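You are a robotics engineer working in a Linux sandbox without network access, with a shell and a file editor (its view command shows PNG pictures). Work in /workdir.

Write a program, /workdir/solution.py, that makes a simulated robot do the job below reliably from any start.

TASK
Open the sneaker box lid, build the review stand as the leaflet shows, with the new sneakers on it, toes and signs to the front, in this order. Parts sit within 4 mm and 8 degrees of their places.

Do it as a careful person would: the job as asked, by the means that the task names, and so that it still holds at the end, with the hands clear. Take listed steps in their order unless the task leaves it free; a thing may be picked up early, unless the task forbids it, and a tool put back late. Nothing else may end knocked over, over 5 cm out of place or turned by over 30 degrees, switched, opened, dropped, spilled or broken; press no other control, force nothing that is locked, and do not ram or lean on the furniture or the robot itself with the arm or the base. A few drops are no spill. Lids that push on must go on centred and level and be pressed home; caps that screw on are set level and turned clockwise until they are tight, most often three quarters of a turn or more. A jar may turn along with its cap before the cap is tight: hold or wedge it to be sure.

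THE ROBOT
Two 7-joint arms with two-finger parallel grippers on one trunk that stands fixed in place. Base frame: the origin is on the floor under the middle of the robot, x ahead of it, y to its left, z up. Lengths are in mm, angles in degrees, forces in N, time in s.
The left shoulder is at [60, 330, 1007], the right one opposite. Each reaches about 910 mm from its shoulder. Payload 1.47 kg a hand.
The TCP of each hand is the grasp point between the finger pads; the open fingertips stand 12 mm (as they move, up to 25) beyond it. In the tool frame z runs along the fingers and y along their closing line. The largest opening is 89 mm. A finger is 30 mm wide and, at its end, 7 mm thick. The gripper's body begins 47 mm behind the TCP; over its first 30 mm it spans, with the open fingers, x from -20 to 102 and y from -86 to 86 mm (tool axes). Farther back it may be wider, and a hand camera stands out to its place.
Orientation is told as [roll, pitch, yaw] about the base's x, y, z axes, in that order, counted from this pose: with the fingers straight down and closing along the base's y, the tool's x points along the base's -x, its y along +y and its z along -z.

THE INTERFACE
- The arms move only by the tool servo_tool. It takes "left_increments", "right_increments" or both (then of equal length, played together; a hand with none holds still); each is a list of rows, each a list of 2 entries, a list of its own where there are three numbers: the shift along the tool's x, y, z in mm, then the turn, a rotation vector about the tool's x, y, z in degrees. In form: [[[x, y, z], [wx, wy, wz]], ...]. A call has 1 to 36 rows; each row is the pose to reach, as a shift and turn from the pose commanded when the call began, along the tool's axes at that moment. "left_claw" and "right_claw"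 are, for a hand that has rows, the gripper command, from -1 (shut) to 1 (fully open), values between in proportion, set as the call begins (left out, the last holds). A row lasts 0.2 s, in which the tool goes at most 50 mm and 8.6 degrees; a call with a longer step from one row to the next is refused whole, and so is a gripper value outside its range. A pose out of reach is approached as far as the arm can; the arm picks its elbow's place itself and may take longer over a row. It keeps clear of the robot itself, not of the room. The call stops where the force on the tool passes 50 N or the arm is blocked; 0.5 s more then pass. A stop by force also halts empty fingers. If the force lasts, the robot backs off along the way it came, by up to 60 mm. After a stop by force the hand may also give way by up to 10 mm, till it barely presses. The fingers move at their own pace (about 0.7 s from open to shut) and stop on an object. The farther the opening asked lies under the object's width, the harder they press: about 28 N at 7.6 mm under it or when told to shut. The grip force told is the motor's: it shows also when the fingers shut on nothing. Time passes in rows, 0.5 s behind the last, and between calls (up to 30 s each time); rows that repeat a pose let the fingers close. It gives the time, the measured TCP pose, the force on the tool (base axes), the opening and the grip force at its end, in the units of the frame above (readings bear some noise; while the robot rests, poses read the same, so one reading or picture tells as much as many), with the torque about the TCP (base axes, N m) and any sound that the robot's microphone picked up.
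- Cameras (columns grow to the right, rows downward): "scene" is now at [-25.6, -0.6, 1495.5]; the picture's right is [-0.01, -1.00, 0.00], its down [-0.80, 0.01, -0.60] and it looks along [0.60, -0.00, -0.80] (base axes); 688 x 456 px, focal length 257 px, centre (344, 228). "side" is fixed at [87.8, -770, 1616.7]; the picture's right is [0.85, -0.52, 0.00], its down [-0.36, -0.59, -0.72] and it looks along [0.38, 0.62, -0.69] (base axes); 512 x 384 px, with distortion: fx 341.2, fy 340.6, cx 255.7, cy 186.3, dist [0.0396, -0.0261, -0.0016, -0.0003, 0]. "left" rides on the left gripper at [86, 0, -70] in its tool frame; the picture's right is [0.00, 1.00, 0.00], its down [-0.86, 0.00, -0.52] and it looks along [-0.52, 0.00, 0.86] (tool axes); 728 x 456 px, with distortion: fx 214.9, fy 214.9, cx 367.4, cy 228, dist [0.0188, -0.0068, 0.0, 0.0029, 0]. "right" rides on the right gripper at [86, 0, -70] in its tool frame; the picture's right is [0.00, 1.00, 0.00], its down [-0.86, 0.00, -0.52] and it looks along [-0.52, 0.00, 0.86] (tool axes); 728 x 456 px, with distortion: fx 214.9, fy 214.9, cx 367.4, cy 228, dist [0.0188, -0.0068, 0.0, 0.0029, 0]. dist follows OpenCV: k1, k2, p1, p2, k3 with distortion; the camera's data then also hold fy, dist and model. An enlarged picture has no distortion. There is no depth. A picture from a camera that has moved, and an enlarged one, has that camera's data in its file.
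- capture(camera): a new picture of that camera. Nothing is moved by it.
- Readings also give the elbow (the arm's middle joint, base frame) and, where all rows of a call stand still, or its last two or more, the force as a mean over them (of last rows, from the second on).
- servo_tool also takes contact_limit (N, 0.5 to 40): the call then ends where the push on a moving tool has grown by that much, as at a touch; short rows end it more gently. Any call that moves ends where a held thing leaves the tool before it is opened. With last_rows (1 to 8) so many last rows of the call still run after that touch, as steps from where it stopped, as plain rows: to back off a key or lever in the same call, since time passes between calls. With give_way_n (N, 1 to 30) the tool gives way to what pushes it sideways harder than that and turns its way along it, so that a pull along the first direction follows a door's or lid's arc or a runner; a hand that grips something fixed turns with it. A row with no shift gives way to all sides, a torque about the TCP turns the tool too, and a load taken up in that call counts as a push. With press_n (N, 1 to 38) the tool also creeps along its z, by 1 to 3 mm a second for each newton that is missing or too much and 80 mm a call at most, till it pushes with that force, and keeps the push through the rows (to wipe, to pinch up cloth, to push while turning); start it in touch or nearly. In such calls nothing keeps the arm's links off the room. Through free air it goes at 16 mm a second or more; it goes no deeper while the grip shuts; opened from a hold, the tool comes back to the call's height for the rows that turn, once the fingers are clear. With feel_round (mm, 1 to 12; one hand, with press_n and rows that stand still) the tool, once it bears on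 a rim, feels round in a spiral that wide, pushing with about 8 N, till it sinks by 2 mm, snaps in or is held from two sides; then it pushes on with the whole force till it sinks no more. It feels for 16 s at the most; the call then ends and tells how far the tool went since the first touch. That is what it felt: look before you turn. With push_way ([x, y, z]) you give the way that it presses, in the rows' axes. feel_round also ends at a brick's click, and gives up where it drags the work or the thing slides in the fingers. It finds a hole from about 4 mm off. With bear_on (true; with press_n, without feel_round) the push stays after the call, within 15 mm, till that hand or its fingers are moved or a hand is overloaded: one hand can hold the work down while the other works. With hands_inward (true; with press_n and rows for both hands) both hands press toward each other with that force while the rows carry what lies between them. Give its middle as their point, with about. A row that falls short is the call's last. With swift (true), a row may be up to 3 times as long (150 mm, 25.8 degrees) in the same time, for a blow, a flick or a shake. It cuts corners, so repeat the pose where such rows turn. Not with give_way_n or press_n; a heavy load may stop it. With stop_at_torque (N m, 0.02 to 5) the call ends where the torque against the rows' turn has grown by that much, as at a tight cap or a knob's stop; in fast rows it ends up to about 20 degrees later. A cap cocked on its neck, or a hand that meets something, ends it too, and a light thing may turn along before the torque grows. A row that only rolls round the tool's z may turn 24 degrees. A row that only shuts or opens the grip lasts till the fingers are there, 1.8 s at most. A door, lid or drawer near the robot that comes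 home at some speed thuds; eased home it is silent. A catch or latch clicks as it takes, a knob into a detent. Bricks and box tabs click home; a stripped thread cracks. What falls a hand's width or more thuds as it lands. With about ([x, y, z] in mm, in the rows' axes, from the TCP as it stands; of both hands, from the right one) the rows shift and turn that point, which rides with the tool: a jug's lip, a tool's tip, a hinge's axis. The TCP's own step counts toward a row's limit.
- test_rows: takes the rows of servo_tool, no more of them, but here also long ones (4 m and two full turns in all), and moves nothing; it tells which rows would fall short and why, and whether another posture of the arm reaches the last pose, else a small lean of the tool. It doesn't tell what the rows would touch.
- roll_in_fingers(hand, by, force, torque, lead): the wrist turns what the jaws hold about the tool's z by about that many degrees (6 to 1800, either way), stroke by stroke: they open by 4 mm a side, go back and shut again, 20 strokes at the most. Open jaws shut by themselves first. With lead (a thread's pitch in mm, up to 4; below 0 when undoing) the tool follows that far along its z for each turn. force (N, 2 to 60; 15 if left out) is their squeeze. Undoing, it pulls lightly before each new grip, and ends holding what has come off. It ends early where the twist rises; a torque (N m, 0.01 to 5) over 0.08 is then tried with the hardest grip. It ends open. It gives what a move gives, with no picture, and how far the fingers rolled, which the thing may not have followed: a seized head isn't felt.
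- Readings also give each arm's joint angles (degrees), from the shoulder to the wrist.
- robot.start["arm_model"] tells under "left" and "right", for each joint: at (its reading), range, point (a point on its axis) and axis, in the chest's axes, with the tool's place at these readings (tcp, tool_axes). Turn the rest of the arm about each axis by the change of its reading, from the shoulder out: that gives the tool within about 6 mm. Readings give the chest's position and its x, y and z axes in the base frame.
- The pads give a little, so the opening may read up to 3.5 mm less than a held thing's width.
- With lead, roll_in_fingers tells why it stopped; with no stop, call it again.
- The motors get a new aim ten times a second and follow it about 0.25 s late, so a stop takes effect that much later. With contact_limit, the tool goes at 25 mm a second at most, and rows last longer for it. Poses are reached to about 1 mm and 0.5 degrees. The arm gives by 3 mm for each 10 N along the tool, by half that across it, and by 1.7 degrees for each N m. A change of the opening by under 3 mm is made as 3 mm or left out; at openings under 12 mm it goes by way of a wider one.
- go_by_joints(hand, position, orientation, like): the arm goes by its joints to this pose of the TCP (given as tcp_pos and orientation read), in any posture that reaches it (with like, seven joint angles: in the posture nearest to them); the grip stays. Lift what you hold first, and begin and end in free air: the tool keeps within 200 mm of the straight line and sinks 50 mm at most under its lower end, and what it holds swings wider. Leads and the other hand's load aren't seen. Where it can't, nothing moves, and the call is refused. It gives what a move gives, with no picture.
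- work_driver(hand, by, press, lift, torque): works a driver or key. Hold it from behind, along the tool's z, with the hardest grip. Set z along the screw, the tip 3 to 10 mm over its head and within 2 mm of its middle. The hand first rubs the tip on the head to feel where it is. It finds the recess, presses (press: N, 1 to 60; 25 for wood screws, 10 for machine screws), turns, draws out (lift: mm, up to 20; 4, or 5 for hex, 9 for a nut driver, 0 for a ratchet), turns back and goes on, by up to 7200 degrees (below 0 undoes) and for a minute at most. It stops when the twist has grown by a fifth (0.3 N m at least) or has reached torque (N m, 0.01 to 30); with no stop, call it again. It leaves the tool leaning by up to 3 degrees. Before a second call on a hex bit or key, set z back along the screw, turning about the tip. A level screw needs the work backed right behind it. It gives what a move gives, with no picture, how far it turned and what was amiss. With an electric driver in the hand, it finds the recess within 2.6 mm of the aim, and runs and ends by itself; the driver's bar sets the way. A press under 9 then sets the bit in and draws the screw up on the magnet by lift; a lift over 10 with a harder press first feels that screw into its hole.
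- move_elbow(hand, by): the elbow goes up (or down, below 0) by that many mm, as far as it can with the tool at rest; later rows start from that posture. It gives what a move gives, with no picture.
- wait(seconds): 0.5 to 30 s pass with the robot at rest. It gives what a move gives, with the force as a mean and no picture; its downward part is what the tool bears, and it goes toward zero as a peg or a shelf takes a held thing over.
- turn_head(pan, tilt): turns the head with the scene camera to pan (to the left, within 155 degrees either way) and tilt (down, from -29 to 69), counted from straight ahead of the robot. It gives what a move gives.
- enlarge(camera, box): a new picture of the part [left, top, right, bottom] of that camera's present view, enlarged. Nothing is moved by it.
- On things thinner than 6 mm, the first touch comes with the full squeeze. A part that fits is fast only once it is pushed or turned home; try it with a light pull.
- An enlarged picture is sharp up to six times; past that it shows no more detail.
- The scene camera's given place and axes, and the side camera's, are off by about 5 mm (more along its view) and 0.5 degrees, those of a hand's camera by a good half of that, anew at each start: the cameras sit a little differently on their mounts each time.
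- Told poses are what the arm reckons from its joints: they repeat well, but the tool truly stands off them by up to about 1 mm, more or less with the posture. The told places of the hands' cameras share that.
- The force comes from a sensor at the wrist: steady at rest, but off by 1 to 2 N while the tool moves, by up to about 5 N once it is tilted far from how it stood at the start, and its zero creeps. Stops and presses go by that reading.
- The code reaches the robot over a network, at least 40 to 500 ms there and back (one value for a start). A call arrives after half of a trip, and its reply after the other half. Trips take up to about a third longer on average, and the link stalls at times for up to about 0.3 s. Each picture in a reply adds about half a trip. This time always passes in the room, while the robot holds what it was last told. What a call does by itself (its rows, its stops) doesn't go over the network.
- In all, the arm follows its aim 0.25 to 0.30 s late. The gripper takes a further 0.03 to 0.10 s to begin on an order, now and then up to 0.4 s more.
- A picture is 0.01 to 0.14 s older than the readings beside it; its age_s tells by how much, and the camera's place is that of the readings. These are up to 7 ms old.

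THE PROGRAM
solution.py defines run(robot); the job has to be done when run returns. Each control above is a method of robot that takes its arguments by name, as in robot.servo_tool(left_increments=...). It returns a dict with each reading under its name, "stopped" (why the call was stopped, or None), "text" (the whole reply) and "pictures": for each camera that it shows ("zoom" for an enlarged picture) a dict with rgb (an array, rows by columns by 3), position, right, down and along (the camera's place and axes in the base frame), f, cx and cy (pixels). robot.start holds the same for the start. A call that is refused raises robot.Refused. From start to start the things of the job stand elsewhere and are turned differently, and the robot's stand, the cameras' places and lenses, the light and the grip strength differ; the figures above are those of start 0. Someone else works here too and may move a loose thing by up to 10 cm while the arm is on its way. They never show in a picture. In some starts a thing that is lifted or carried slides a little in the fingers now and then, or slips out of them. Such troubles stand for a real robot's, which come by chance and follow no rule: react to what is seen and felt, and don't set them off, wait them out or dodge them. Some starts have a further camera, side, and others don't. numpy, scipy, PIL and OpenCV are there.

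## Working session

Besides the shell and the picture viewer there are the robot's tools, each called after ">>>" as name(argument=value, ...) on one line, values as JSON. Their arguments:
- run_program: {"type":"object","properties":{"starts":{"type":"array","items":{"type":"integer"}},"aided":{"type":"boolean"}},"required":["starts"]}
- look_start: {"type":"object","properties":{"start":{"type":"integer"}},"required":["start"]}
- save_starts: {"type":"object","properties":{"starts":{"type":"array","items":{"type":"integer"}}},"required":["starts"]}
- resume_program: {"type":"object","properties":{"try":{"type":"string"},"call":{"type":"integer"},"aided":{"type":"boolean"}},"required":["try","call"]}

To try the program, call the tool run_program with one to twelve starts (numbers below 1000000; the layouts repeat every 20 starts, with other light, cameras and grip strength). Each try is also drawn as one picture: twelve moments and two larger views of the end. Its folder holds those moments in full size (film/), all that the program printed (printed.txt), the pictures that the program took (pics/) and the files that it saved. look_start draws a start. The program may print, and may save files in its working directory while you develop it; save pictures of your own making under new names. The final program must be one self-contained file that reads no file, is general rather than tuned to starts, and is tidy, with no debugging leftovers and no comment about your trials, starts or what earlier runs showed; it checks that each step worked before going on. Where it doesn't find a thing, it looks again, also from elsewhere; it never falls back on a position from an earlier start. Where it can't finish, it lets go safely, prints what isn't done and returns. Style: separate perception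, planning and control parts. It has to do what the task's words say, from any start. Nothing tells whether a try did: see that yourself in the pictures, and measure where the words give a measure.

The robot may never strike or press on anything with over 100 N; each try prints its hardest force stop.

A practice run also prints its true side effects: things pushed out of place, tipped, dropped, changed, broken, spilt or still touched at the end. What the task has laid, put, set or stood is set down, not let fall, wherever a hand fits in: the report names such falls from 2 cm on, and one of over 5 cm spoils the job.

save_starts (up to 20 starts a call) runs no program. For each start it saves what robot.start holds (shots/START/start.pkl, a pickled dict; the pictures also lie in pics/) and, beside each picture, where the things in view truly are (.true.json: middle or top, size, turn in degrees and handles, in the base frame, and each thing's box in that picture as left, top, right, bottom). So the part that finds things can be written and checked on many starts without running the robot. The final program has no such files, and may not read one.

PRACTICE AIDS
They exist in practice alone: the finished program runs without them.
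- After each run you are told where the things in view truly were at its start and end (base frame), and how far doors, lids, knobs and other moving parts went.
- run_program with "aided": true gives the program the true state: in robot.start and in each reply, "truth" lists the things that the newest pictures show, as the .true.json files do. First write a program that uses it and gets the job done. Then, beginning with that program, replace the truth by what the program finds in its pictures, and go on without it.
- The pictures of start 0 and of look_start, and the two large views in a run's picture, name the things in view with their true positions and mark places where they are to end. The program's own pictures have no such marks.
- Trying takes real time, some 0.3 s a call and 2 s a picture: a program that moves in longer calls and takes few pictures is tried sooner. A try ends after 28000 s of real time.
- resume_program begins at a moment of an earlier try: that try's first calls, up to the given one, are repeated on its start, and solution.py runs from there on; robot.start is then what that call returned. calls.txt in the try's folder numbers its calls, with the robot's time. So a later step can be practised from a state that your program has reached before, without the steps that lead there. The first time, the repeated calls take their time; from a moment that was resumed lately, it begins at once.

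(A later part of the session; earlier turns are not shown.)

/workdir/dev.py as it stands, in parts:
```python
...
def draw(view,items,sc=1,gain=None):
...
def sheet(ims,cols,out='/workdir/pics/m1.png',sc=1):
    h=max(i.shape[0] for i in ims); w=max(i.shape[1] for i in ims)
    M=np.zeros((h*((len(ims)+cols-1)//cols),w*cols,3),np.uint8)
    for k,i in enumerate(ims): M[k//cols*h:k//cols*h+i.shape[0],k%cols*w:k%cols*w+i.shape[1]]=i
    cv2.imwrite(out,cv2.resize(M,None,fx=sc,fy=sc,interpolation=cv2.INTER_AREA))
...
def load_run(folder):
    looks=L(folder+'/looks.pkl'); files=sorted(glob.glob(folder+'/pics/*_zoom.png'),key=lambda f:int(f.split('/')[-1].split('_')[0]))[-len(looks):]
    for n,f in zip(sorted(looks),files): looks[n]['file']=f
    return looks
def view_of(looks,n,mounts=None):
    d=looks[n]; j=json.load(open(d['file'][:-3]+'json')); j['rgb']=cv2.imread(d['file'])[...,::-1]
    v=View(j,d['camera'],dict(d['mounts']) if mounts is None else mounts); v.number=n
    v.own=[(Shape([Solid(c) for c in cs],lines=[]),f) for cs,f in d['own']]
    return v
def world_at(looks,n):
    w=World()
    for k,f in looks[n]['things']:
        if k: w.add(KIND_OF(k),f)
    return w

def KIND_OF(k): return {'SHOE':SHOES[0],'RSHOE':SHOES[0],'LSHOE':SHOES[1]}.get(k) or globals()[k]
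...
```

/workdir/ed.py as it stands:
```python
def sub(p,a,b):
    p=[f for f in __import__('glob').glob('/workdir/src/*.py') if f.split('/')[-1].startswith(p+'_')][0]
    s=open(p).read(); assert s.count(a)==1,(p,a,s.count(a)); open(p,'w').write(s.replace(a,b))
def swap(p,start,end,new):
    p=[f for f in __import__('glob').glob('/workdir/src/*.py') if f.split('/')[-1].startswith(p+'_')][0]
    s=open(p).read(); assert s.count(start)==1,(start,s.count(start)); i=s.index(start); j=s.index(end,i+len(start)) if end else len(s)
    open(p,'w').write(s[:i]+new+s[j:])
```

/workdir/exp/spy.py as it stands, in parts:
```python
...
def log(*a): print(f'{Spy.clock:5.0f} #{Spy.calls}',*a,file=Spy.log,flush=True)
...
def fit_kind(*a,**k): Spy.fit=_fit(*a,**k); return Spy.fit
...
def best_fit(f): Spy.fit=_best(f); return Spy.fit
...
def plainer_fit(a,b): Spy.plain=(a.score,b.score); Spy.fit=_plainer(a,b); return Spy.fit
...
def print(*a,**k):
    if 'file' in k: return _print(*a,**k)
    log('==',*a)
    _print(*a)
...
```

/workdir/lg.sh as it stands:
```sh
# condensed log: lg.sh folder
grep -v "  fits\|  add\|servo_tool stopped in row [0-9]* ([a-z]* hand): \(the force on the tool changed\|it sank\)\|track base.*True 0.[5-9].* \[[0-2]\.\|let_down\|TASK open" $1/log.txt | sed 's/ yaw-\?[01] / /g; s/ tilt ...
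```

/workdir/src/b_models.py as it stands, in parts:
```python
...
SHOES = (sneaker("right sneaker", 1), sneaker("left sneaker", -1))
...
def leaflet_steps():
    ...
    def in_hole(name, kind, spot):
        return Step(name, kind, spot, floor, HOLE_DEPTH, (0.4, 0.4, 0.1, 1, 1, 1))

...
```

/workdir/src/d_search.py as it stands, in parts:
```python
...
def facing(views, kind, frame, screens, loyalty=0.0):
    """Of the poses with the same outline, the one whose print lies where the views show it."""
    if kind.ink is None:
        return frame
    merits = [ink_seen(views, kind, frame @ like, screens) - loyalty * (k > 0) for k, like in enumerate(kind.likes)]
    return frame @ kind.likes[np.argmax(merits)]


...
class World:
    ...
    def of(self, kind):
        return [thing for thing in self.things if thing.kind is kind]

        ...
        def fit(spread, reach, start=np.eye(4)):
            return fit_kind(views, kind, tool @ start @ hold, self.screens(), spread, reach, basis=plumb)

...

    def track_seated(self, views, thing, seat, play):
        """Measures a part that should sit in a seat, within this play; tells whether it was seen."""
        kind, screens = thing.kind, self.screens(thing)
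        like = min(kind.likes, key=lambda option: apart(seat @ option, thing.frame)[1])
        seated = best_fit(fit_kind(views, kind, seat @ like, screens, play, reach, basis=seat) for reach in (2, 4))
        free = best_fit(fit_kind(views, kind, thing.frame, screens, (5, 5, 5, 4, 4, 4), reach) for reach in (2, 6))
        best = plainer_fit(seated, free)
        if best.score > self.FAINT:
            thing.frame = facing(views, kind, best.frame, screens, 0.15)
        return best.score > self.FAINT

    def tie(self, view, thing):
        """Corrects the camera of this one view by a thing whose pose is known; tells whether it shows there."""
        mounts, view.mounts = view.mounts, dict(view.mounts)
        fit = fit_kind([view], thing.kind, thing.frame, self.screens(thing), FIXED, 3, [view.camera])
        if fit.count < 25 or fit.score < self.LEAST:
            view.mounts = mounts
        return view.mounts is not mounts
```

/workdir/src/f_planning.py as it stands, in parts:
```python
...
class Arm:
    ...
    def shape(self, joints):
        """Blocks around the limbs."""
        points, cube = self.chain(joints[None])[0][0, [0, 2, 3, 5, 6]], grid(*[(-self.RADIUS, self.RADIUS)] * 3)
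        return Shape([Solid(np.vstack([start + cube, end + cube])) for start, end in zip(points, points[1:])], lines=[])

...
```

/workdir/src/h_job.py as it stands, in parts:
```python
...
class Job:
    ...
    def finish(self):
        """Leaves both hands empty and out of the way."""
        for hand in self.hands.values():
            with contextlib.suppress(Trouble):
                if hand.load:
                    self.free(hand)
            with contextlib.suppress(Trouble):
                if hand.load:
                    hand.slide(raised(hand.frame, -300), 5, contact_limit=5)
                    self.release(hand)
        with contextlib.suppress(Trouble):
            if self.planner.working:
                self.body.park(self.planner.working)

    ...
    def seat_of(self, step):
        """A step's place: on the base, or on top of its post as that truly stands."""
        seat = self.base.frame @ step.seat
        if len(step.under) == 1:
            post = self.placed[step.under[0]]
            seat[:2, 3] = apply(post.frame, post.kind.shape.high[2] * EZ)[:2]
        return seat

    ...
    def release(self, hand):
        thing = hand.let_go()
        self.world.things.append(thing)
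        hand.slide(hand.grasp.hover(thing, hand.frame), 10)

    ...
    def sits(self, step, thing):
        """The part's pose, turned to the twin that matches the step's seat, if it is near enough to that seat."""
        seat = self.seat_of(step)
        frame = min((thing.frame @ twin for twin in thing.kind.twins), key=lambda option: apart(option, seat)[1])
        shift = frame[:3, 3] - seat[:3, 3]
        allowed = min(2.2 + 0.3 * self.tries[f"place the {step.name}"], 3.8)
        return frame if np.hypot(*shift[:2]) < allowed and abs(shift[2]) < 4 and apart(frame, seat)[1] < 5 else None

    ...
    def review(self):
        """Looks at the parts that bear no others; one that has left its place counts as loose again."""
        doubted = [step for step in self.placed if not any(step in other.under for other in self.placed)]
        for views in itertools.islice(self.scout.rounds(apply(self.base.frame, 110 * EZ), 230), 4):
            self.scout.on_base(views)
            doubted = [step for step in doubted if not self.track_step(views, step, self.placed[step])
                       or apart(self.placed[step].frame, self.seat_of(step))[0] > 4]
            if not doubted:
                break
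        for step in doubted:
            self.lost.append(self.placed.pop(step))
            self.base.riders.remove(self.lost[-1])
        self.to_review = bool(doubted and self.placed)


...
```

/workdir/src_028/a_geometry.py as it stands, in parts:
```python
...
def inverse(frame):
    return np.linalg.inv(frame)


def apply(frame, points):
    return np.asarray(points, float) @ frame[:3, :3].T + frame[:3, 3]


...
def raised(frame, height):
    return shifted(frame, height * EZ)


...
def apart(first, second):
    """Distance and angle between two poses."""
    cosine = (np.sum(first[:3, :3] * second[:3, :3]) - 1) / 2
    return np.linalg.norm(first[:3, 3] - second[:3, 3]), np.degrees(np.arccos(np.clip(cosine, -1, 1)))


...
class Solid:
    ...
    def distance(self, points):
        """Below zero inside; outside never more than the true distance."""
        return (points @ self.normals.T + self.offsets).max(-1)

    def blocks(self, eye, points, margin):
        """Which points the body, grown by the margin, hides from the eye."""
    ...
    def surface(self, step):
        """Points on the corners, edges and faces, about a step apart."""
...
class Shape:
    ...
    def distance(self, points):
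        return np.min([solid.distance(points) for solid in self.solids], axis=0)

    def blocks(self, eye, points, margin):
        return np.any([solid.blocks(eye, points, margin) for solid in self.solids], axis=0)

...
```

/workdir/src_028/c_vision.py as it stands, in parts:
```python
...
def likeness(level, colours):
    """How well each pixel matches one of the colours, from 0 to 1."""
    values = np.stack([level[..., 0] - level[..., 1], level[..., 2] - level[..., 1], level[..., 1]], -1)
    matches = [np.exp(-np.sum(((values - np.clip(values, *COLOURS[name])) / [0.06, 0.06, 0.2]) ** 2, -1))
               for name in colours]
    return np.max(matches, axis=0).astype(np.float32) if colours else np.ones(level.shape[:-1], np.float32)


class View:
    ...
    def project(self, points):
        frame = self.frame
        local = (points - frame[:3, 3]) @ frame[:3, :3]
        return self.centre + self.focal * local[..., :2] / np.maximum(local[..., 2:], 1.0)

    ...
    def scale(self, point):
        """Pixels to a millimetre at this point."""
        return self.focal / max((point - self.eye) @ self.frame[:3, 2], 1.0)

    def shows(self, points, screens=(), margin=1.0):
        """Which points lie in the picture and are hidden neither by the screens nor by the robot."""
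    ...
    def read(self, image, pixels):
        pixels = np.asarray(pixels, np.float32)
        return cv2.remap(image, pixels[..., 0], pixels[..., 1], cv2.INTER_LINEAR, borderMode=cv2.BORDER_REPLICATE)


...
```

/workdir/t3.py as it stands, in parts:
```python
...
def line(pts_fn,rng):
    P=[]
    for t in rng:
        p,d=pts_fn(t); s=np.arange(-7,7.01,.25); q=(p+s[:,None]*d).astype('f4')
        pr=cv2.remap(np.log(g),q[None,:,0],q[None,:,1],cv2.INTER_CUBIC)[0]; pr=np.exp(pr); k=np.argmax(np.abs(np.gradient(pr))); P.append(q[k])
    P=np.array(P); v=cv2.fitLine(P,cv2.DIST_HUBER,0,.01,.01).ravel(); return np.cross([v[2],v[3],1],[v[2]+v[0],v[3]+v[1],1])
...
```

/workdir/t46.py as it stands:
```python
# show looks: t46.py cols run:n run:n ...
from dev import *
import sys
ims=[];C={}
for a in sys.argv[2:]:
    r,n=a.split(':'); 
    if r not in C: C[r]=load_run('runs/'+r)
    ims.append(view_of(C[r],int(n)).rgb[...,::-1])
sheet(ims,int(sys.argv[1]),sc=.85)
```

>>> run_program(starts=[114,118], aided=true)

```text
start 114: the program ran to its end; ended at 1276 s after 601 calls; force stops 0; side effects: none; picture: runs/029_start114/film.png
truly, at the start (base frame, mm): sneaker box lid middle [645.0, 171.0, 831.0], turned to -0.0 degrees (shut 0.0, open 165.0); stand base middle [645.0, -110.0, 728.0], turned -90.0 degrees; short stand post middle [828.0, -385.0, 735.0], turned 100.0 degrees; short stand post middle [827.0, -515.0, 718.0], turned 15.0 degrees; heel rest middle [616.0, -309.0, 735.0], turned -95.0 degrees; toe rest middle [540.0, -340.0, 732.0], turned -90.0 degrees; long stand post middle [763.0, -390.0, 761.0], turned -90.0 degrees; long stand post middle [763.0, -440.0, 761.0], turned -90.0 degrees; heel rest middle [824.0,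 -569.0, 729.0], turned -84.0 degrees; toe rest middle [626.0, -574.0, 732.0], turned 8.0 degrees; sign mast middle [763.0, -540.0, 811.0], turned -90.0 degrees; title sign middle [701.0, -375.0, 749.0], turned -90.0 degrees; score plate middle [697.0, -535.0, 738.0], turned -90.0 degrees
truly, at the end (base frame, mm): sneaker box lid middle [647.0, 412.0, 872.0], turned to 165.0 degrees (shut 0.0, open 165.0); stand base middle [605.0, -113.0, 728.0], turned -91.0 degrees; short stand post middle [704.0, -52.0, 747.0], turned 179.0 degrees; short stand post middle [571.0, -50.0, 747.0], turned -91.0 degrees; heel rest middle [706.0, -176.0, 816.0], turned -91.0 degrees; toe rest middle [570.0, -174.0, 813.0], turned -91.0 degrees; right trail sneaker middle [606.0, -53.0, 826.0], turned 179.0 degrees; long stand post middle [570.0, -174.0, 767.0], turned -1.0 degrees; long stand post middle [702.0, -176.0, 767.0], turned -1.0 degrees; heel rest middle [707.0, -52.0, 776.0], turned -91.0 degrees; toe rest middle [571.0, -51.0, 773.0], turned -92.0 degrees; left trail sneaker middle [603.0, -175.0, 866.0], turned -179.0 degrees; sign mast middle [713.0, -114.0, 817.0], turned -1.0 degrees; title sign middle [713.0, -114.0, 930.0], turned -90.0 degrees; score plate middle [497.0, -112.0, 744.0], turned -91.0 degrees
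truly, parts that move: sneaker box lid turns from 0 (shut) to 165 (open) degrees: -0 at the start, -0 to 165 on the way, 165 at the end; left long carton flap turns from 0 (shut) to 160 (open) degrees: 0 at the start, 0 to 0 on the way, 0 at the end; right long carton flap turns from 0 (shut) to 160 (open) degrees: 0 at the start, 0 to 0 on the way, 0 at the end
trying to place the left toe rest: it is not seen to sit right
trying to place the left toe rest: it is not seen to sit right
trying to place the right sneaker: it is not seen to sit right
trying to place the left sneaker: it is not seen to sit right
done: the box is open and the stand is built
clock 1275.6 calls 601 looks 148 cpu 130

start 118: the program ran to its end; ended at 690 s after 392 calls; force stops 0; side effects: none; picture: runs/029_start118/film.png
truly, at the start (base frame, mm): sneaker box lid middle [575.0, 325.0, 831.0], turned to -0.0 degrees (shut 0.0, open 165.0); stand base middle [574.0, 44.0, 728.0], turned -90.0 degrees; short stand post middle [781.0, -233.0, 735.0], turned -7.0 degrees; short stand post middle [752.0, -253.0, 718.0], turned 91.0 degrees; heel rest middle [560.0, -181.0, 735.0], turned -90.0 degrees; toe rest middle [450.0, -183.0, 732.0], turned -26.0 degrees; long stand post middle [692.0, -236.0, 761.0], turned -90.0 degrees; long stand post middle [692.0, -286.0, 761.0], turned -90.0 degrees; heel rest middle [560.0, -311.0, 735.0], turned -90.0 degrees; toe rest middle [478.0, -357.0, 732.0], turned 65.0 degrees; sign mast middle [692.0, -386.0, 811.0], turned -90.0 degrees; title sign middle [630.0, -221.0, 749.0], turned -90.0 degrees; score plate middle [626.0, -381.0, 738.0], turned -90.0 degrees
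truly, at the end (base frame, mm): sneaker box lid middle [578.0, 567.0, 872.0], turned to 165.0 degrees (shut 0.0, open 165.0); stand base middle [575.0, 44.0, 728.0], turned -90.0 degrees; short stand post middle [673.0, 106.0, 747.0], turned 0.0 degrees; short stand post middle [541.0, 106.0, 747.0], turned 0.0 degrees; heel rest middle [676.0, 106.0, 776.0], turned -90.0 degrees; toe rest middle [541.0, -17.0, 813.0], turned -90.0 degrees; right trail sneaker middle [574.0, 106.0, 826.0], turned 180.0 degrees; long stand post middle [673.0, -18.0, 767.0], turned 90.0 degrees; long stand post middle [541.0, -18.0, 767.0], turned -90.0 degrees; heel rest middle [676.0, -18.0, 816.0], turned -90.0 degrees; toe rest middle [541.0, 106.0, 773.0], turned -90.0 degrees; left trail sneaker middle [573.0, -19.0, 866.0], turned -179.0 degrees; sign mast middle [683.0, 44.0, 817.0], turned 0.0 degrees; title sign middle [683.0, 44.0, 930.0], turned -90.0 degrees; score plate middle [467.0, 44.0, 744.0], turned -90.0 degrees; sneaker box middle [575.0, 342.0, 775.0], turned -91.0 degrees
truly, parts that move: sneaker box lid turns from 0 (shut) to 165 (open) degrees: -0 at the start, -0 to 165 on the way, 165 at the end; left long carton flap turns from 0 (shut) to 160 (open) degrees: 0 at the start, 0 to 0 on the way, 0 at the end
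done: the box is open and the stand is built
clock 689.8 calls 392 looks 91 cpu 108
```

```bash
cd /workdir && sh lg.sh runs/029_start114 200 | sed -n 1,400p | grep -v "down \|pinch\|SOUND" | cut -c1-190 | head -150
```

```text
    4 #1     go_by_joints None  
    7 #2     go_by_joints None  
   20 #9   track base [9] True 0.68 n483 [20.4  0.4] ERR[ 2.3 -1.4  0. ]
   31 #16 calibrated right 0.80 [ 0.8 -0.6  1.7] [-0.2 -0.1  0.2] ERR[ 1.  -0.9  0. ]
   43 #23   track box [5] True 0.58 n378 [25.6  0.8] 
   97 #35   track base [35] False 0.39 n503 [0. 0.] ERR[ 1.  -0.9  0. ]
  102 #38   track base [38] True 0.43 n500 [3.1 0.5] ERR[-1.5 -2.7 -0. ]
  107 #41   track base [41] True 0.42 n492 [2.4 0.2] ERR[-4.  -2.6 -0. ]
  107 #41 calibrated left 0.76 [ 1.   0.1 -8.8] [-0.3  0.1  0.1] ERR[ 0.4 -0.9 -0. ]
  121 #49   track box [45, 48, 49] True 0.52 n803 [5.8 0.2] 
  130 #53   track box [53] False 0.26 n63 [0. 0.] 
  161 #65   track open box [60, 64, 65] True 0.58 n945 [1.1 0.5] 
  161 #65 MOVE ('score plate', 'right', 39, 'direct', 'tilt 15>15 w5 at [ 696.5 -535.5  738. ] margin 2.5')
  180 #72   track score plate [72] True 0.86 n97 [1.4 0.3] ERR[ 0.5 -1.4  0. ]
  197 #82   hold [81, 82] 0.80 n159 [-0.5  0.2 -1. ] [-0.   0.5  0.1] was ERR[ 0.7 -0.6 -0. ] now ERR[ 0.9 -0.5  0.9]
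  210 #88   seated score plate [87, 88] True 0.75/0.78 n185 [-0.1  0.1  0. ] [-0.4 -0.  -0.5] ERR[1.1 0.2 0. ] [0.23, 0.0, 0.0, 0.0]
  210 #88 == placed score plate
  210 #88 TASK face_front
  241 #106 MOVE ('short post', 'right', 28, 'direct', 'tilt 15>15 w16 at [ 829.6 -387.2  735. ] margin 2.5')
  248 #109   track short post [109] True 0.89 n91 [1.1 0.3] ERR[ 0.6 -1.7  0. ]
  266 #119   hold [118, 119] 0.87 n93 [0.1 0.  0.1] [0.  0.2 0. ] was ERR[ 1.  -1.2 -0.6] now ERR[ 1.  -0.9 -0.6]
  285 #128   seated rear short post [127, 128] True 0.91/0.91 n153 [ 0.2 -0.   0. ] [-0.   0.4 -0.2] ERR[ 0.6 -0.5  0. ] 
  285 #128 == placed rear short post
  285 #128 MOVE ('mast', 'right', 12, 'stage [ 763.3 -341.6  716. ]', 'tilt 15>15 w16 at [ 763.2 -541.3  811. ] margin 0.5')
  295 #132   track mast [132] True 0.59 n81 [0.7 6.2] ERR[-0.3 -1.8  0. ]
  310 #141   hold [140, 141] 0.75 n134 [0. 0. 0.] [-0.   0.4  0. ] was ERR[-1.  -0.8  0.1] now ERR[-0.6 -0.9  0.1]
  331 #149 MOVE ('heel rest', 'right', 60, 'stage [ 514.6 -721.1  710. ]', 'tilt 30>30 w80 at [ 823.2 -571.2  729.5] margin 0.5')
  341 #153   track heel rest [153] True 0.88 n241 [1.7 0. ] ERR[ 0.3 -0.9  0.5]
  356 #162   hold [161, 162] 0.73 n335 [-1.1  0.   0.1] [-0.1 -0.   0.1] was ERR[-0.7 -0.7 -0.7] now ERR[ 0.2 -0.2 -0.2]
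  370 #167 MOVE ('short post', 'right', 83, 'HANDOVER at [610.3  92.9 874.8] w16', 'tilt 30>38 w16 at [ 827.1 -516.5  718. ] margin 0.5')
  394 #171   track short post [171] True 0.85 n70 [1.  0.1] ERR[ 0.5 -1.5  0. ] yaw-9 tilt 90.0/90
  405 #176 TASK hand_over
  414 #181   hold [180, 181] 0.53 n99 [ 0.1  0.  -0. ] [ 0.  -0.1 -0. ] was ERR[ 1.5 -0.2  0.7] tilt 22.3/158 now ERR[ 1.4 -0.3  0.7] tilt 22.2/158
  443 #195   tie 195 True 0.76 n364 by 2.8
  443 #195   hold [194, 195] 0.80 n98 [0.2 0.  0.1] [-0. -0. -0.] was ERR[-0.1 -0.5  1. ]79 now ERR[-0.1 -0.6  0.9]79
  466 #206   seated front short post [205, 206] True 0.73/0.71 n154 [-0.1  0.1  0. ] [-0.2 -0.3  0.1] ERR[ 0.6 -0.7  0. ]80 
  466 #206 == placed front short post
  466 #206 MOVE ('long post', 'right', 13, 'direct', 'tilt 15>15 w16 at [ 763.9 -441.7  761. ] margin 2.5')
  477 #210     go_by_joints None  
  481 #213   track long post [213] True 0.87 n100 [0.9 0.6] ERR[ 0.  -1.9  0. ]
  498 #222   hold [221, 222] 0.76 n144 [ 0.  0. -0.] [-0.   0.4 -0. ] was ERR[ 0.6 -0.7  0.1] now ERR[ 0.7 -0.5  0.2]
  520 #233   seated rear long post [232, 233] True 0.87/0.90 n210 [0.2 0.  0. ] [ 0.   0.3 -0.5] ERR[ 1.  -0.7  0. ] 
  520 #233 == placed rear long post
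  520 #233 MOVE ('long post', 'right', 37, 'direct', 'tilt 30>30 w16 at [ 764.3 -391.8  761. ] margin 2.5')
  529 #237   track long post [237] True 0.85 n48 [1.1 0.3] ERR[ 0.2 -2.   0. ]
  546 #246   hold [245, 246] 0.81 n130 [0.1 0.  0.1] [-0.   0.1 -0. ] was ERR[ 1.1 -1.4 -0.9] now ERR[ 1.2 -1.2 -0.9]
  567 #256   seated front long post [255, 256] True 0.83/0.83 n176 [0.  0.2 0. ] [-0.2  0.1 -0.1] ERR[ 0.9 -1.   0. ] 
  567 #256 == placed front long post
  567 #256 MOVE ('heel rest', 'right', 10, 'direct', 'tilt 15>15 w80 at [ 518.2 -720.1  729.5] margin 2.5')
  575 #260   track heel rest [260] True 0.90 n219 [1.3 0.2] ERR[-0.7 -2.   0.5]
  593 #269   seated rear short post [268, 269] True 0.61/0.53 n95 [0.1 0.  0. ] [-0.1  0.6 -0.2] ERR[ 1.2 -0.7  0. ] 
  593 #269   hold [268, 269] 0.72 n265 [ 0.  0. -0.] [-0.  0.  0.] was ERR[ 1.3 -0.5  1.2] now ERR[ 1.3 -0.5  1.2]
  607 #275   seated right heel rest [274, 275] True 0.78/0.81 n467 [-0.1 -0.1  0. ] [-0.1 -0.3 -0.4] ERR[ 0.2 -1.   0.5] 
  607 #275 == placed right heel rest
  607 #275 MOVE ('heel rest', 'right', 0, 'direct', 'tilt 0>0 w80 at [ 618.4 -310.1  735.5] margin 2.5')
  614 #279   track heel rest [279] True 0.82 n213 [2.1 0.2] ERR[ 0.4 -1.6  0.5]
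  626 #287   seated rear long post [286, 287] True 0.70/0.72 n232 [0.1 0.1 0. ] [ 0.1  0.3 -0.6] ERR[ 0.8 -1.3  0. ] 
  626 #287   hold [286, 287] 0.72 n337 [1.5 0.3 0.8] [-0.1 -2.6  0.1] was ERR[ 0.9 -0.6 -0.1] now ERR[ 2.  -0.9 -1. ] tilt 2.5/1
  642 #294   seated left heel rest [293, 294] True 0.76/0.75 n475 [-0.1 -0.5  0. ] [-0.4  0.4 -0.1] ERR[ 1.  -1.1  0.5] 
  642 #294 == placed left heel rest
  642 #294 MOVE ('toe rest', 'right', 0, 'direct', 'tilt 0>0 w42 at [ 625.8 -574.9  732.5] margin 2.5')
  649 #298   track toe rest [298] True 0.88 n185 [1.3 0.1] ERR[-0.3 -2.1  0.5]
  668 #308   seated front short post [307, 308] True 0.63/0.77 n66 [1.3 0.2 2.5] [-0.2  0.5  0.2] ERR[ 2.3 -0.8  2.5]80 
  668 #308   hold [307, 308] 0.67 n319 [0.6 0.3 1.4] [-0.  -0.8 -0. ] was ERR[ 0.6  0.3 -0.1] now ERR[ 0.3 -0.  -1.6]
  683 #315   seated right toe rest [314, 315] True 0.66/0.67 n408 [-2.5 -0.4 -0.1] [ 0.1 -1.1 -0.4] ERR[-0.2 -1.   0.4] 
  699 #323   seated right toe rest [318, 322, 323] True 0.67/0.73 n668 [-2.  -0.4  0. ] [ 0.2 -0.8 -0.5] ERR[ 0.4 -0.8  0.5] 
  699 #323 == placed right toe rest
  699 #323 MOVE ('toe rest', 'right', 0, 'direct', 'tilt 1>0 w42 at [ 541.6 -340.5  733.8] margin 2.5')
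  709 #327   track toe rest [327] True 0.78 n185 [0.8 0.3] ERR[ 0.8 -0.4  1.8]
  724 #336   seated front long post [335, 336] True 0.75/0.77 n117 [0.3 0.3 0. ] [-0.4  1.4 -0.1] ERR[ 3.  -0.3 -0. ] 
  724 #336   hold [335, 336] 0.62 n311 [0.3 0.2 0.1] [-0.   0.5  0.2] was ERR[0.6 0.4 1.7] now ERR[0.8 0.8 1.6]
  738 #343   seated left toe rest [342, 343] True 0.51/0.63 n406 [-3.1  0.7  2.1] [ 1.   0.6 -0.8] ERR[1.1 0.6 2.6] 
  750 #351   seated left toe rest [346, 350, 351] True 0.58/0.66 n669 [-4.3  0.1  3.1] [ 1.7  3.1 -0.3] ERR[ 0.3 -0.3  3.6] tilt 3.5/0 
  750 #351 == trying to place the left toe rest: it is not seen to sit right
  750 #351 MOVE ('toe rest', 'right', 1, 'direct', 'tilt 4>0 w42 at [ 569.3 -174.3  816.6] margin 2.5')
  758 #354   track toe rest [354] True 0.71 n183 [1.2 0.8] ERR[0.9 0.7 3.6] tilt 3.5/0
  772 #363   seated front long post [362, 363] True 0.73/0.76 n117 [0.2 0.2 0. ] [-0.4  1.2 -0.3] ERR[ 2.8 -0.5 -0. ] 
  772 #363   hold [362, 363] 0.60 n308 [-0. -0.  0.] [-0.  -0.1 -0. ] was ERR[0.6 1.6 3.6] tilt 0.2/4 now ERR[0.6 1.5 3.6] tilt 0.2/4
  807 #373   seated left toe rest [372, 373] True 0.47/0.71 n406 [-3.5  0.8  2.5] [ 1.   2.2 -0.4] ERR[0.9 0.3 3. ] tilt 2.4/0 
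  817 #380   seated left toe rest [376, 379, 380] True 0.59/0.66 n669 [-4.6 -0.9  1.2] [0.4 6.  0.1] ERR[ 0.4 -1.   1.6] tilt 6.0/0 
  817 #380 == trying to place the left toe rest: it is not seen to sit right
  817 #380 MOVE ('toe rest', 'right', 2, 'direct', 'tilt 6>0 w42 at [ 569.4 -175.   814.6] margin 2.5')
  823 #383   track toe rest [383] True 0.76 n184 [0.7 0.3] ERR[-0.1 -1.4  1.6] tilt 6.0/0
  836 #391   seated front long post [390, 391] True 0.70/0.76 n136 [0.4 0.1 0. ] [-0.2  1.5  0.1] ERR[ 1.5 -1.3 -0. ] 
  836 #391   hold [390, 391] 0.55 n308 [ 0.1  0.  -0. ] [-0.  -0.1 -0. ] was ERR[-0.3 -1.   1.8] tilt 0.2/6 now ERR[-0.3 -1.1  1.8] tilt 0.3/6
  867 #397   MISSED [ 4.6 -4.8 53.5] 42.5
  889 #410   seated front long post [409, 410] True 0.74/0.74 n134 [0.4 0.1 0. ] [-0.3  1.3  0.1] ERR[ 1.7 -1.2 -0. ] 
  889 #410   hold [409, 410] 0.53 n309 [-0.  0.  0.] [ 0.   0.1 -0. ] was ERR[-0.2 -1.3  1.2] tilt 0.2/6 now ERR[-0.2 -1.3  1.2] tilt 0.3/6
  927 #420   MISSED [ 3.3  4.7 52.9] 42.2
  947 #432   seated front long post [431, 432] True 0.72/0.74 n136 [0.4 0.1 0. ] [-0.2  1.3  0.1] ERR[ 2.2 -1.4 -0. ] 
  947 #432   hold [431, 432] 0.52 n308 [ 0.1  0.  -0.5] [ 0. -0. -0.] was ERR[ 0.3 -0.9  0.4] tilt 0.2/4 now ERR[ 0.3 -0.9  0.9] tilt 0.2/4
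  983 #444   seated left toe rest [443, 444] True 0.57/0.59 n403 [-3.  -0.3 -0.1] [ 0.  -1.6 -0.1] ERR[-0.4 -1.6  0.4] 
  983 #444 == placed left toe rest
  983 #444 MOVE ('right sneaker', 'left', 19, 'direct', 'tilt 16>16 w8 at [644.8 237.5 764. ] margin 2.5')
  997 #450   track right sneaker [450] True 0.48 n302 [1.  0.2] ERR[ 1.2 -0.8  0. ]
 1014 #460   hold [459, 460] 0.60 n410 [ 0.1  1.4 -1.8] [ 0.2 -1.4  0.6] was ERR[ 1.1  1.5 -1.8] now ERR[0.6 1.2 1.9]
 1041 #476   seated right sneaker [472, 475, 476] True 0.50/0.54 n1194 [ 1.9 -2.1  0. ] [0.2 0.1 0. ] ERR[-0.2 -0.2  0. ] 
 1046 #480   seated right sneaker [475, 479, 480] True 0.48/0.50 n1167 [ 1.3 -2.4 -0. ] [0.3 0.2 0.2] ERR[-0.7 -0.1 -0. ] 
 1046 #480 == trying to place the right sneaker: it is not seen to sit right
 1046 #480 == placed right sneaker
 1046 #480 MOVE ('left sneaker', 'left', 35, 'direct', 'tilt 40>40 w8 at [643.7 134.9 764. ] margin 2.5')
 1054 #484   track left sneaker [484] True 0.55 n145 [0.5 0.1] ERR[-0.6 -0.5  0. ]
 1069 #493   track base [492] False 0.45 n13 [0. 0.] ERR[-0.8  0.6  0. ]
 1069 #493   hold [492, 493] 0.57 n209 [ 3.7 -0.  -0.8] [-0.9 -1.3  0. ] was ERR[-1.8  3.  -0.1] yaw-3 now ERR[-0.3  2.8  5.1] yaw-3
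 1096 #508   seated left sneaker [504, 507, 508] True 0.49/0.51 n1176 [ 0.7 -3.   0.1] [ 0.  -0.1  3.3] ERR[-0.1 -0.9  0.1] 
 1102 #512   seated left sneaker [507, 511, 512] True 0.50/0.51 n1122 [ 0.4 -3.   0. ] [-0.  -0.1  3.3] ERR[-0.4 -0.9  0. ] 
 1102 #512 == trying to place the left sneaker: it is not seen to sit right
 1102 #512 MOVE ('left sneaker', 'right', 9, 'direct', 'tilt 6>6 w8 at [ 602.2 -178.2  867. ] margin 2.5')
 1114 #518   track left sneaker [518] True 0.59 n336 [1.  0.5] ERR[ 0.6 -0.8  0. ]
 1127 #527   track base [526] False 0.59 n37 [0. 0.] ERR[-0.5  0.1  0. ]
 1127 #527   hold [526, 527] 0.53 n492 [-0.2 -0.9 -1.2] [-1.2 -0.8  2. ] was ERR[ 1.2 -2.4 -0.9] now ERR[0.  0.2 2. ] yaw-2
 1154 #542   seated left sneaker [537, 541, 542] True 0.53/0.54 n1218 [ 0.4 -0.1  0. ] [0.  0.  1.8] ERR[ 0.6 -0.5  0. ] 
 1154 #542 == placed left sneaker
 1154 #542 MOVE ('mast', 'right', 11, 'direct', 'tilt 15>15 w16 at [ 763.1 -341.3  811. ] margin 2.5')
 1161 #546   track mast [546] True 0.81 n75 [0.8 0.1] ERR[ 0.4 -1.6  0. ]
 1171 #550    detour 28
 1180 #554   hold [553, 554] 0.82 n135 [ 1.9  0.1 -0.8] [ 0.3 -0.   0.1] was ERR[ 1.  -0.5 -0.1] now ERR[0.8 1.1 1.2]
 1201 #564   seated mast [563, 564] True 0.64/0.76 n219 [0.1 0.6 3.1] [-0.1  0.2 89.2] ERR[0.  0.3 3.1] 
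 1201 #564 == placed mast
 1201 #564 MOVE ('title sign', 'right', 21, 'direct', 'tilt 30>30 w8 at [ 701.9 -376.3  749.5] margin 2.5')
 1210 #567   track title sign [567] True 0.84 n177 [1.6 0.1] ERR[-0.5 -0.5  0.5]
 1226 #576   track base [575] False 0.51 n7 [0. 0.] ERR[-0.2  0.4  0. ]
 1226 #576   seated mast [575, 576] True 0.59/0.69 n215 [ 0.6 -0.   1.5] [-0.3 -0.2 -3.1] ERR[-0.  -0.1  1.5] yaw-3 
 1226 #576   hold [575, 576] 0.68 n277 [-0.3  0.7  0.8] [ 0.3 -0.1  0.5] was ERR[ 1.  -0.5  0.9] now ERR[0.3 0.3 0.3]
 1239 #582   track base [581] False 0.51 n9 [0. 0.] ERR[-0.2  0.4  0. ]
 1239 #582   tie 582 False 0.20 n0 by 0.0
 1239 #582   seated title sign [581, 582] True 0.64/0.73 n402 [-0.5 -1.5  1.1] [-0.5  0.2  0.5] ERR[-0.8 -0.7  1.6] [0.0, 0.0, 0.31, 0.0]
 1239 #582 == placed title sign
 1239 #582 TASK review
 1253 #589   seated score plate [585, 588, 589] True 0.45/0.64 n202 [-10.5   0.7   4.6] [-0.5 14.8 -0.2] ERR[-4.6  1.9  3.9] tilt 14.8/0 [0.22, 0.0, 0.0, 0.0]
 1253 #589   seated right sneaker [585, 588, 589] True 0.52/0.55 n1227 [ 2.1 -1.7  0.1] [ 0.2 -0.1  0.3] ERR[ 1.2 -0.3  0.1] 
 1253 #589   seated left sneaker [585, 588, 589] True 0.49/0.50 n1195 [ 0.8 -0.3  0.1] [ 0.1 -0.1  1.8] ERR[ 0.4 -0.8  0.1] 
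 1253 #589   seated title sign [585, 588, 589] True 0.56/0.56 n656 [ 1.5 -1.1  0. ] [-0.2 -1.4  0.4] ERR[ 0.7 -1.6  0.5] [0.0, 0.0, 0.67, 0.0]
 1260 #593   seated score plate [588, 592, 593] True 0.41/0.64 n200 [-11.8   0.6   5.1] [-1.1 16.3 -0.5] ERR[-5.2  2.4  4.2] tilt 16.3/0 [0.27, 0.0, 0.0, 0.0]
 1267 #598   seated score plate [592, 597, 598] True 0.52/0.52 n230 [-0.2  0.1  0. ] [-0.2 -0.7 -0.1] ERR[0.2 1.4 0. ] [0.19, 0.0, 0.0, 0.0]
 1276 #601 == done: the box is open and the stand is built
```

```bash
cd /workdir && cat > t52.py <<'E'
# show looks with known things drawn: t52.py run kind scale n..
from dev import *
import sys
lk=load_run('runs/'+sys.argv[1]); kind=KIND_OF(sys.argv[2]); ims=[]
for n in map(int,sys.argv[4:]):
    v=view_of(lk,n); W=world_at(lk,n); ts=W.of(kind)
    t=min(ts,key=lambda t:np.linalg.norm(v.project(t.middle)-v.size/2)); c=v.project(t.middle); h=int(kind.shape.radius*1.4*v.scale(t.middle))
    for items in ([],[(kind.shape,t.frame)]):
        sc=float(sys.argv[3])/2/h; im=draw(v,items,sc); a=np.maximum(((c-h)*sc).astype(int),0); ims.append(im[a[1]:a[1]+int(2*h*sc*.8),a[0]:a[0]+int(2*h*sc)])
sheet(ims,4)
E
python3 t52.py 029_start114 TOE_REST 380 342 343 346 350
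```

```text
(no output)
```

View /workdir/pics/m1.png

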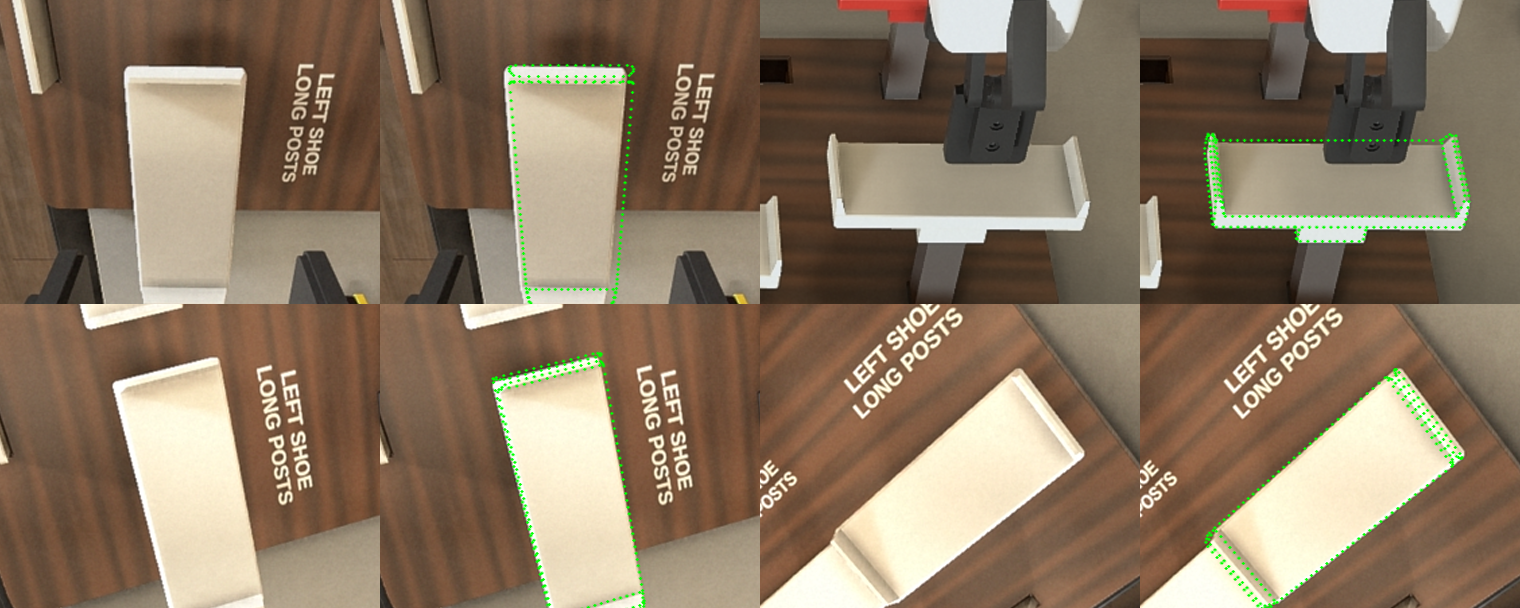

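```bash
cd /workdir && grep -n "#33[3-9] \|#34[0-3] \|#30[5-9] \|#31[0-5] " runs/029_start114/log.txt | cut -c1-200; python3 t52.py 029_start114 LONG_POST 380 335 336 307 308 >/dev/null; python3 t46.py 2 029_start114:335 029_start114:336
```

```text
187:  668 #308   track base [307] True 0.75 n154 [1.8 0.1] ERR[ 0.3 -0.9  0. ] yaw-0 tilt 0.0/0
188:  668 #308   seated front short post [307, 308] True 0.63/0.77 n66 [1.3 0.2 2.5] [-0.2  0.5  0.2] ERR[ 2.3 -0.8  2.5] yaw-1 tilt 0.6/180 
189:  668 #308   hold [307, 308] 0.67 n319 [0.6 0.3 1.4] [-0.  -0.8 -0. ] was ERR[ 0.6  0.3 -0.1] yaw-0 tilt 0.3/0 now ERR[ 0.3 -0.  -1.6] yaw-0 tilt 0.9/0
190:  676 #310     servo_tool stopped in row 18 (right hand): the force on the tool changed by as much as was asked; the commanded pose now   
191:  676 #310     down  [-0.6  0.  10.7] [ 0.4 -0.2  0. ]
192:  679 #311     servo_tool stopped in row 8 (right hand): the force on the tool changed by as much as was asked; the commanded pose now l  
193:  679 #311     down  [-0.6  0.3 -1.4] [-0.6  0.1  0.7]
194:  679 #311   let_down [-0.6  0.3 -1.4] 41.4
195:  683 #315   track base [314] True 0.83 n153 [0.2 0. ] ERR[ 0.4 -0.7  0. ] yaw-0 tilt 0.0/0
196:  683 #315   seated right toe rest [314, 315] True 0.66/0.67 n408 [-2.5 -0.4 -0.1] [ 0.1 -1.1 -0.4] ERR[-0.2 -1.   0.4] yaw-1 tilt 1.1/0 
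203:  724 #336   track base [335] True 0.74 n191 [1.3 0.1] ERR[ 1.8 -0.5  0. ] yaw-0 tilt 0.0/0
204:  724 #336   seated front long post [335, 336] True 0.75/0.77 n117 [0.3 0.3 0. ] [-0.4  1.4 -0.1] ERR[ 3.  -0.3 -0. ] yaw-0 tilt 1.5/0 
205:  724 #336   hold [335, 336] 0.62 n311 [0.3 0.2 0.1] [-0.   0.5  0.2] was ERR[0.6 0.4 1.7] yaw-0 tilt 0.4/1 now ERR[0.8 0.8 1.6] yaw-0 tilt 0.8/1
206:  734 #339     servo_tool stopped in row 22 (right hand): the force on the tool changed by as much as was asked; the commanded pose now   
207:  734 #339     down  [-0.3  0.6  2. ] [-0.1  0.1  0.2]
208:  734 #339   let_down [-0.3  0.6  2. ] 42.2
209:  738 #343   track base [342] True 0.81 n171 [0.2 0. ] ERR[ 1.8 -0.4  0. ] yaw-0 tilt 0.0/0
210:  738 #343   seated left toe rest [342, 343] True 0.51/0.63 n406 [-3.1  0.7  2.1] [ 1.   0.6 -0.8] ERR[1.1 0.6 2.6] yaw-1 tilt 1.2/0 
```

View /workdir/pics/m1.png

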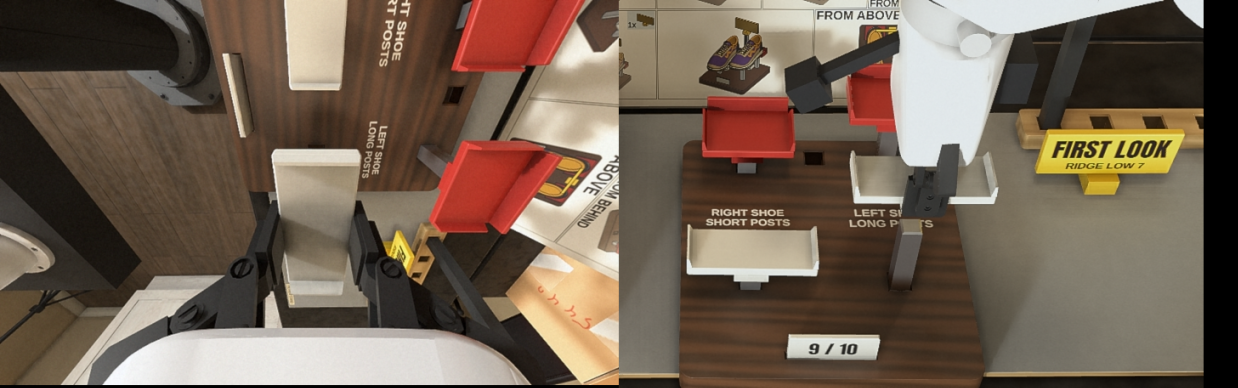

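```bash
cd /workdir && python3 - <<'E'
from ed import *
swap('d',"    def track_seated(self, views, thing, seat, play):","    def tie(",'''    def track_seated(self, views, thing, seat, play):
        """Measures a part that should sit in a seat, within this play, or else stands proud of it; tells whether it was seen."""
        kind, screens = thing.kind, self.screens(thing)
        start = min((seat @ like for like in kind.likes), key=lambda option: apart(option, thing.frame)[1])
        seated = best_fit(fit_kind(views, kind, start, screens, play, reach, basis=seat) for reach in (2, 4))
        free = [fit_kind(views, kind, raised(start, height), screens, (5, 5, 5, 4, 4, 4), 4) for height in (8, 16)]
        proud = [fit for fit in free if apply(fit.frame, kind.shape.middle)[2] > apply(seat, kind.shape.middle)[2] + 6]
        best = plainer_fit(seated, best_fit([seated] + proud))
        if best.score > self.FAINT:
            thing.frame = facing(views, kind, best.frame, screens, 0.15)
        return best.score > self.FAINT

''')
sub('b',"(0.4, 0.4, 0.1, 1, 1, 1))","(0.3, 0.3, 0.1, 0.2, 0.2, 1))")
sub('h',"""        allowed = min(2.2 + 0.3 * self.tries[f"place the {step.name}"], 3.8)
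""","""        allowed = min(2.4 + 0.3 * self.tries[step], 3.8) if step.kind in SHOES else 5
""")
sub('h',"""                self.release(hand)
                return
""","""                self.release(hand)
                self.tries[step] += 1
                return
""")
sub('h',"""                       or apart(self.placed[step].frame, self.seat_of(step))[0] > 4]""","""                       or apart(self.placed[step].frame, self.seat_of(step))[0] > (4 if step.kind in SHOES else 5)]""")
E
python3 t46.py 3 028_start76:376 028_start76:380 028_start76:381 029_start114:472 029_start114:475 029_start114:64
```

```text
(no output)
```

View /workdir/pics/m1.png

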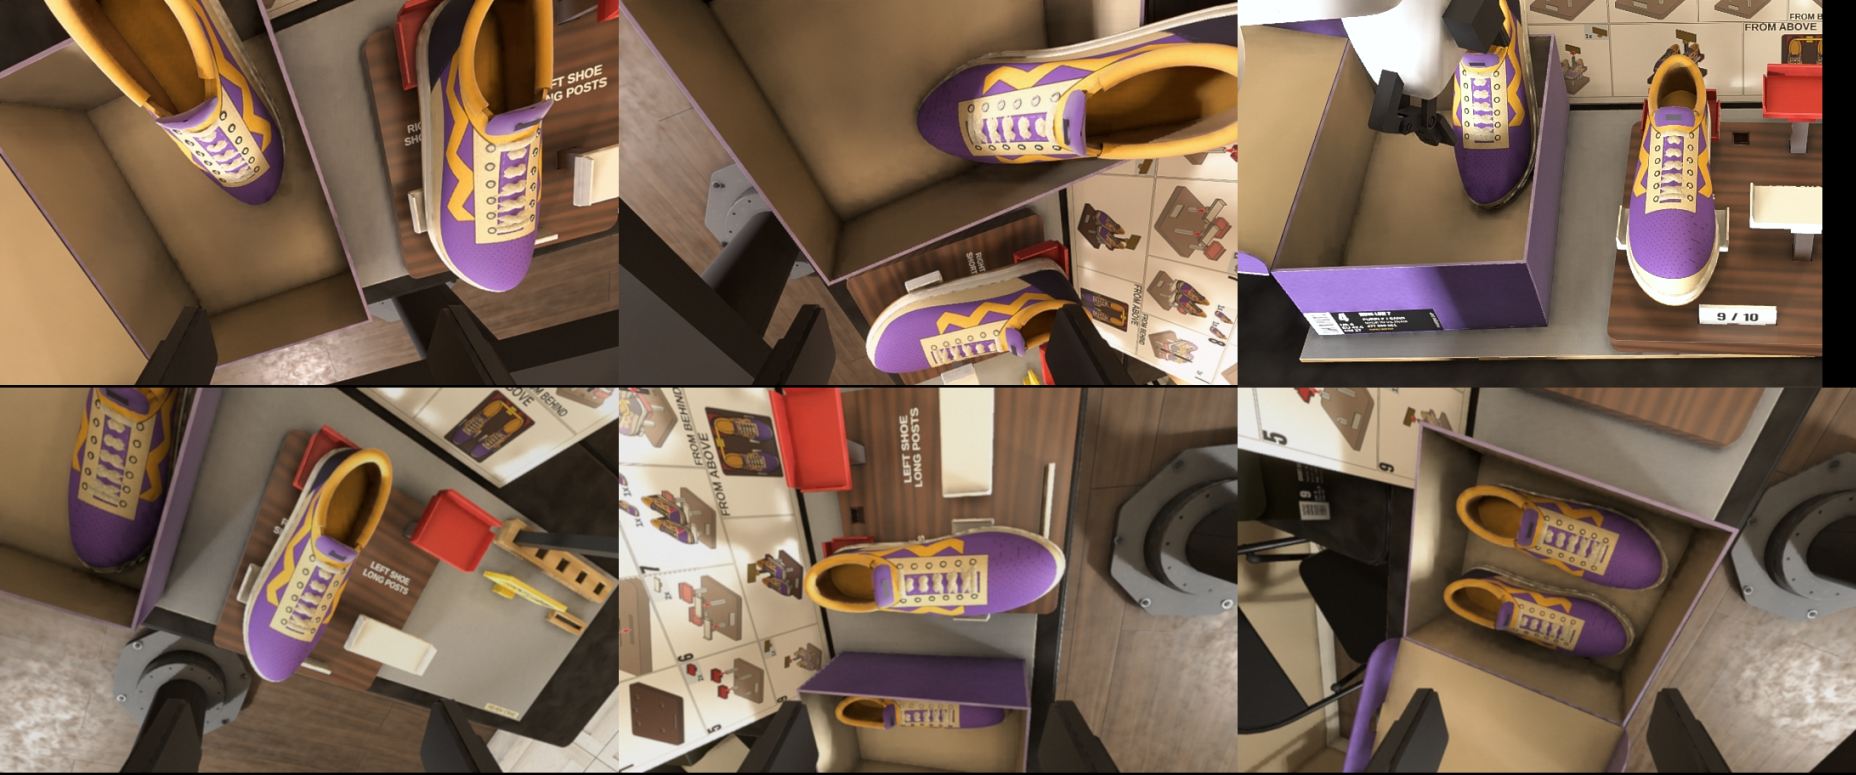

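```bash
cd /workdir && cat > t53.py <<'E'
# colours on the shoe by skin point, from seated-shoe views
from dev import *
import re
pts=np.vstack([s.surface(5) for s in SHOES[0].shape.solids]); pts=pts[SHOES[0].shape.distance(pts)>-0.5]
acc=collections.defaultdict(list)
for run in sorted(glob.glob('runs/02[789]_start*')):
    txt=open(run+'/log.txt').read(); lk=load_run(run)
    for m in re.finditer(r'seated right sneaker \[([\d, ]+)\] True',txt):
        ns=list(map(int,m.group(1).split(',')))
        later=[n for n in lk if n>ns[-1]]
        if not later: continue
        W=world_at(lk,min(later))
        if not W.of(SHOES[0]): continue
        t=W.of(SHOES[0])[0]
        for n in ns:
            v=view_of(lk,n); P=apply(t.frame,pts); ok=v.shows(P,W.screens(t))&~t.kind.shape.blocks(apply(inverse(t.frame),v.eye),pts,-1.5)
            lv=v.read(v.level,v.project(P)[None])[0]
            for i in np.flatnonzero(ok): acc[i].append(lv[i])
idx=[i for i in acc if len(acc[i])>8]
P=pts[idx]; med=np.array([np.median(acc[i],0) for i in idx])
lk=np.array([[likeness(np.array(acc[i]),[c]).mean() for c in('purple','yellow')] for i in idx])
pickle.dump((P,[np.array(acc[i]) for i in idx]),open('pics/shoecol.pkl','wb'))
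ims=[]
for col in (np.exp(med)[:,::-1]-20,np.c_[255*lk[:,0],255*lk[:,1],255*lk.sum(1)]):
  for ax,sel in(((0,1),P[:,2]>20),((0,2),P[:,1]>0),((0,2),P[:,1]<0)):
    im=np.full((260,600,3),90,np.uint8)
    for p,c in sorted(zip(P[sel].tolist(),col[sel].tolist()),key=lambda q:q[0][2] if ax[1]==1 else abs(q[0][1])): cv2.circle(im,(int(300+p[0]*2.2),int((130 if ax[1]==1 else 230)-p[ax[1]]*2.2)),5,c,-1)
    for x in range(-100,101,50): cv2.line(im,(int(300+x*2.2),0),(int(300+x*2.2),8),(255,255,255))
    ims.append(im)
sheet(ims,3)
for nm,sel in dict(vamp=(P[:,0]<-60)&(P[:,0]>-105)&(P[:,2]>40),lining=(P[:,0]>55)&(P[:,0]<95)&(P[:,2]>62)&(abs(P[:,1])<12),collar=(P[:,0]>55)&(P[:,2]>64)&(abs(P[:,1])>19),panel=(P[:,0]>-50)&(P[:,0]<20)&(abs(abs(P[:,1])-17)<4)&(P[:,2]>55),sole=(P[:,2]<20)&(P[:,2]>8)).items():
    a=np.vstack([acc[i] for i,s in zip(idx,sel) if s]); q=np.c_[a[:,0]-a[:,1],a[:,2]-a[:,1],a[:,1]]; print(nm,np.percentile(q,[10,50,90],axis=0).T.round(2).tolist())
E
python3 t53.py
```

```text
vamp [[0.31, 0.38, 0.42], [0.35, 0.41, 0.49], [4.27, 4.54, 4.86]]
lining [[0.34, 0.39, 0.45], [-0.8, -0.62, -0.46], [3.62, 3.98, 4.51]]
collar [[0.21, 0.32, 0.39], [-0.88, -0.61, -0.3], [4.62, 5.02, 5.23]]
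panel [[0.07, 0.18, 0.23], [-0.42, -0.35, -0.23], [4.88, 5.18, 5.46]]
sole [[0.07, 0.17, 0.31], [-0.28, -0.2, -0.02], [4.31, 4.9, 5.32]]
```

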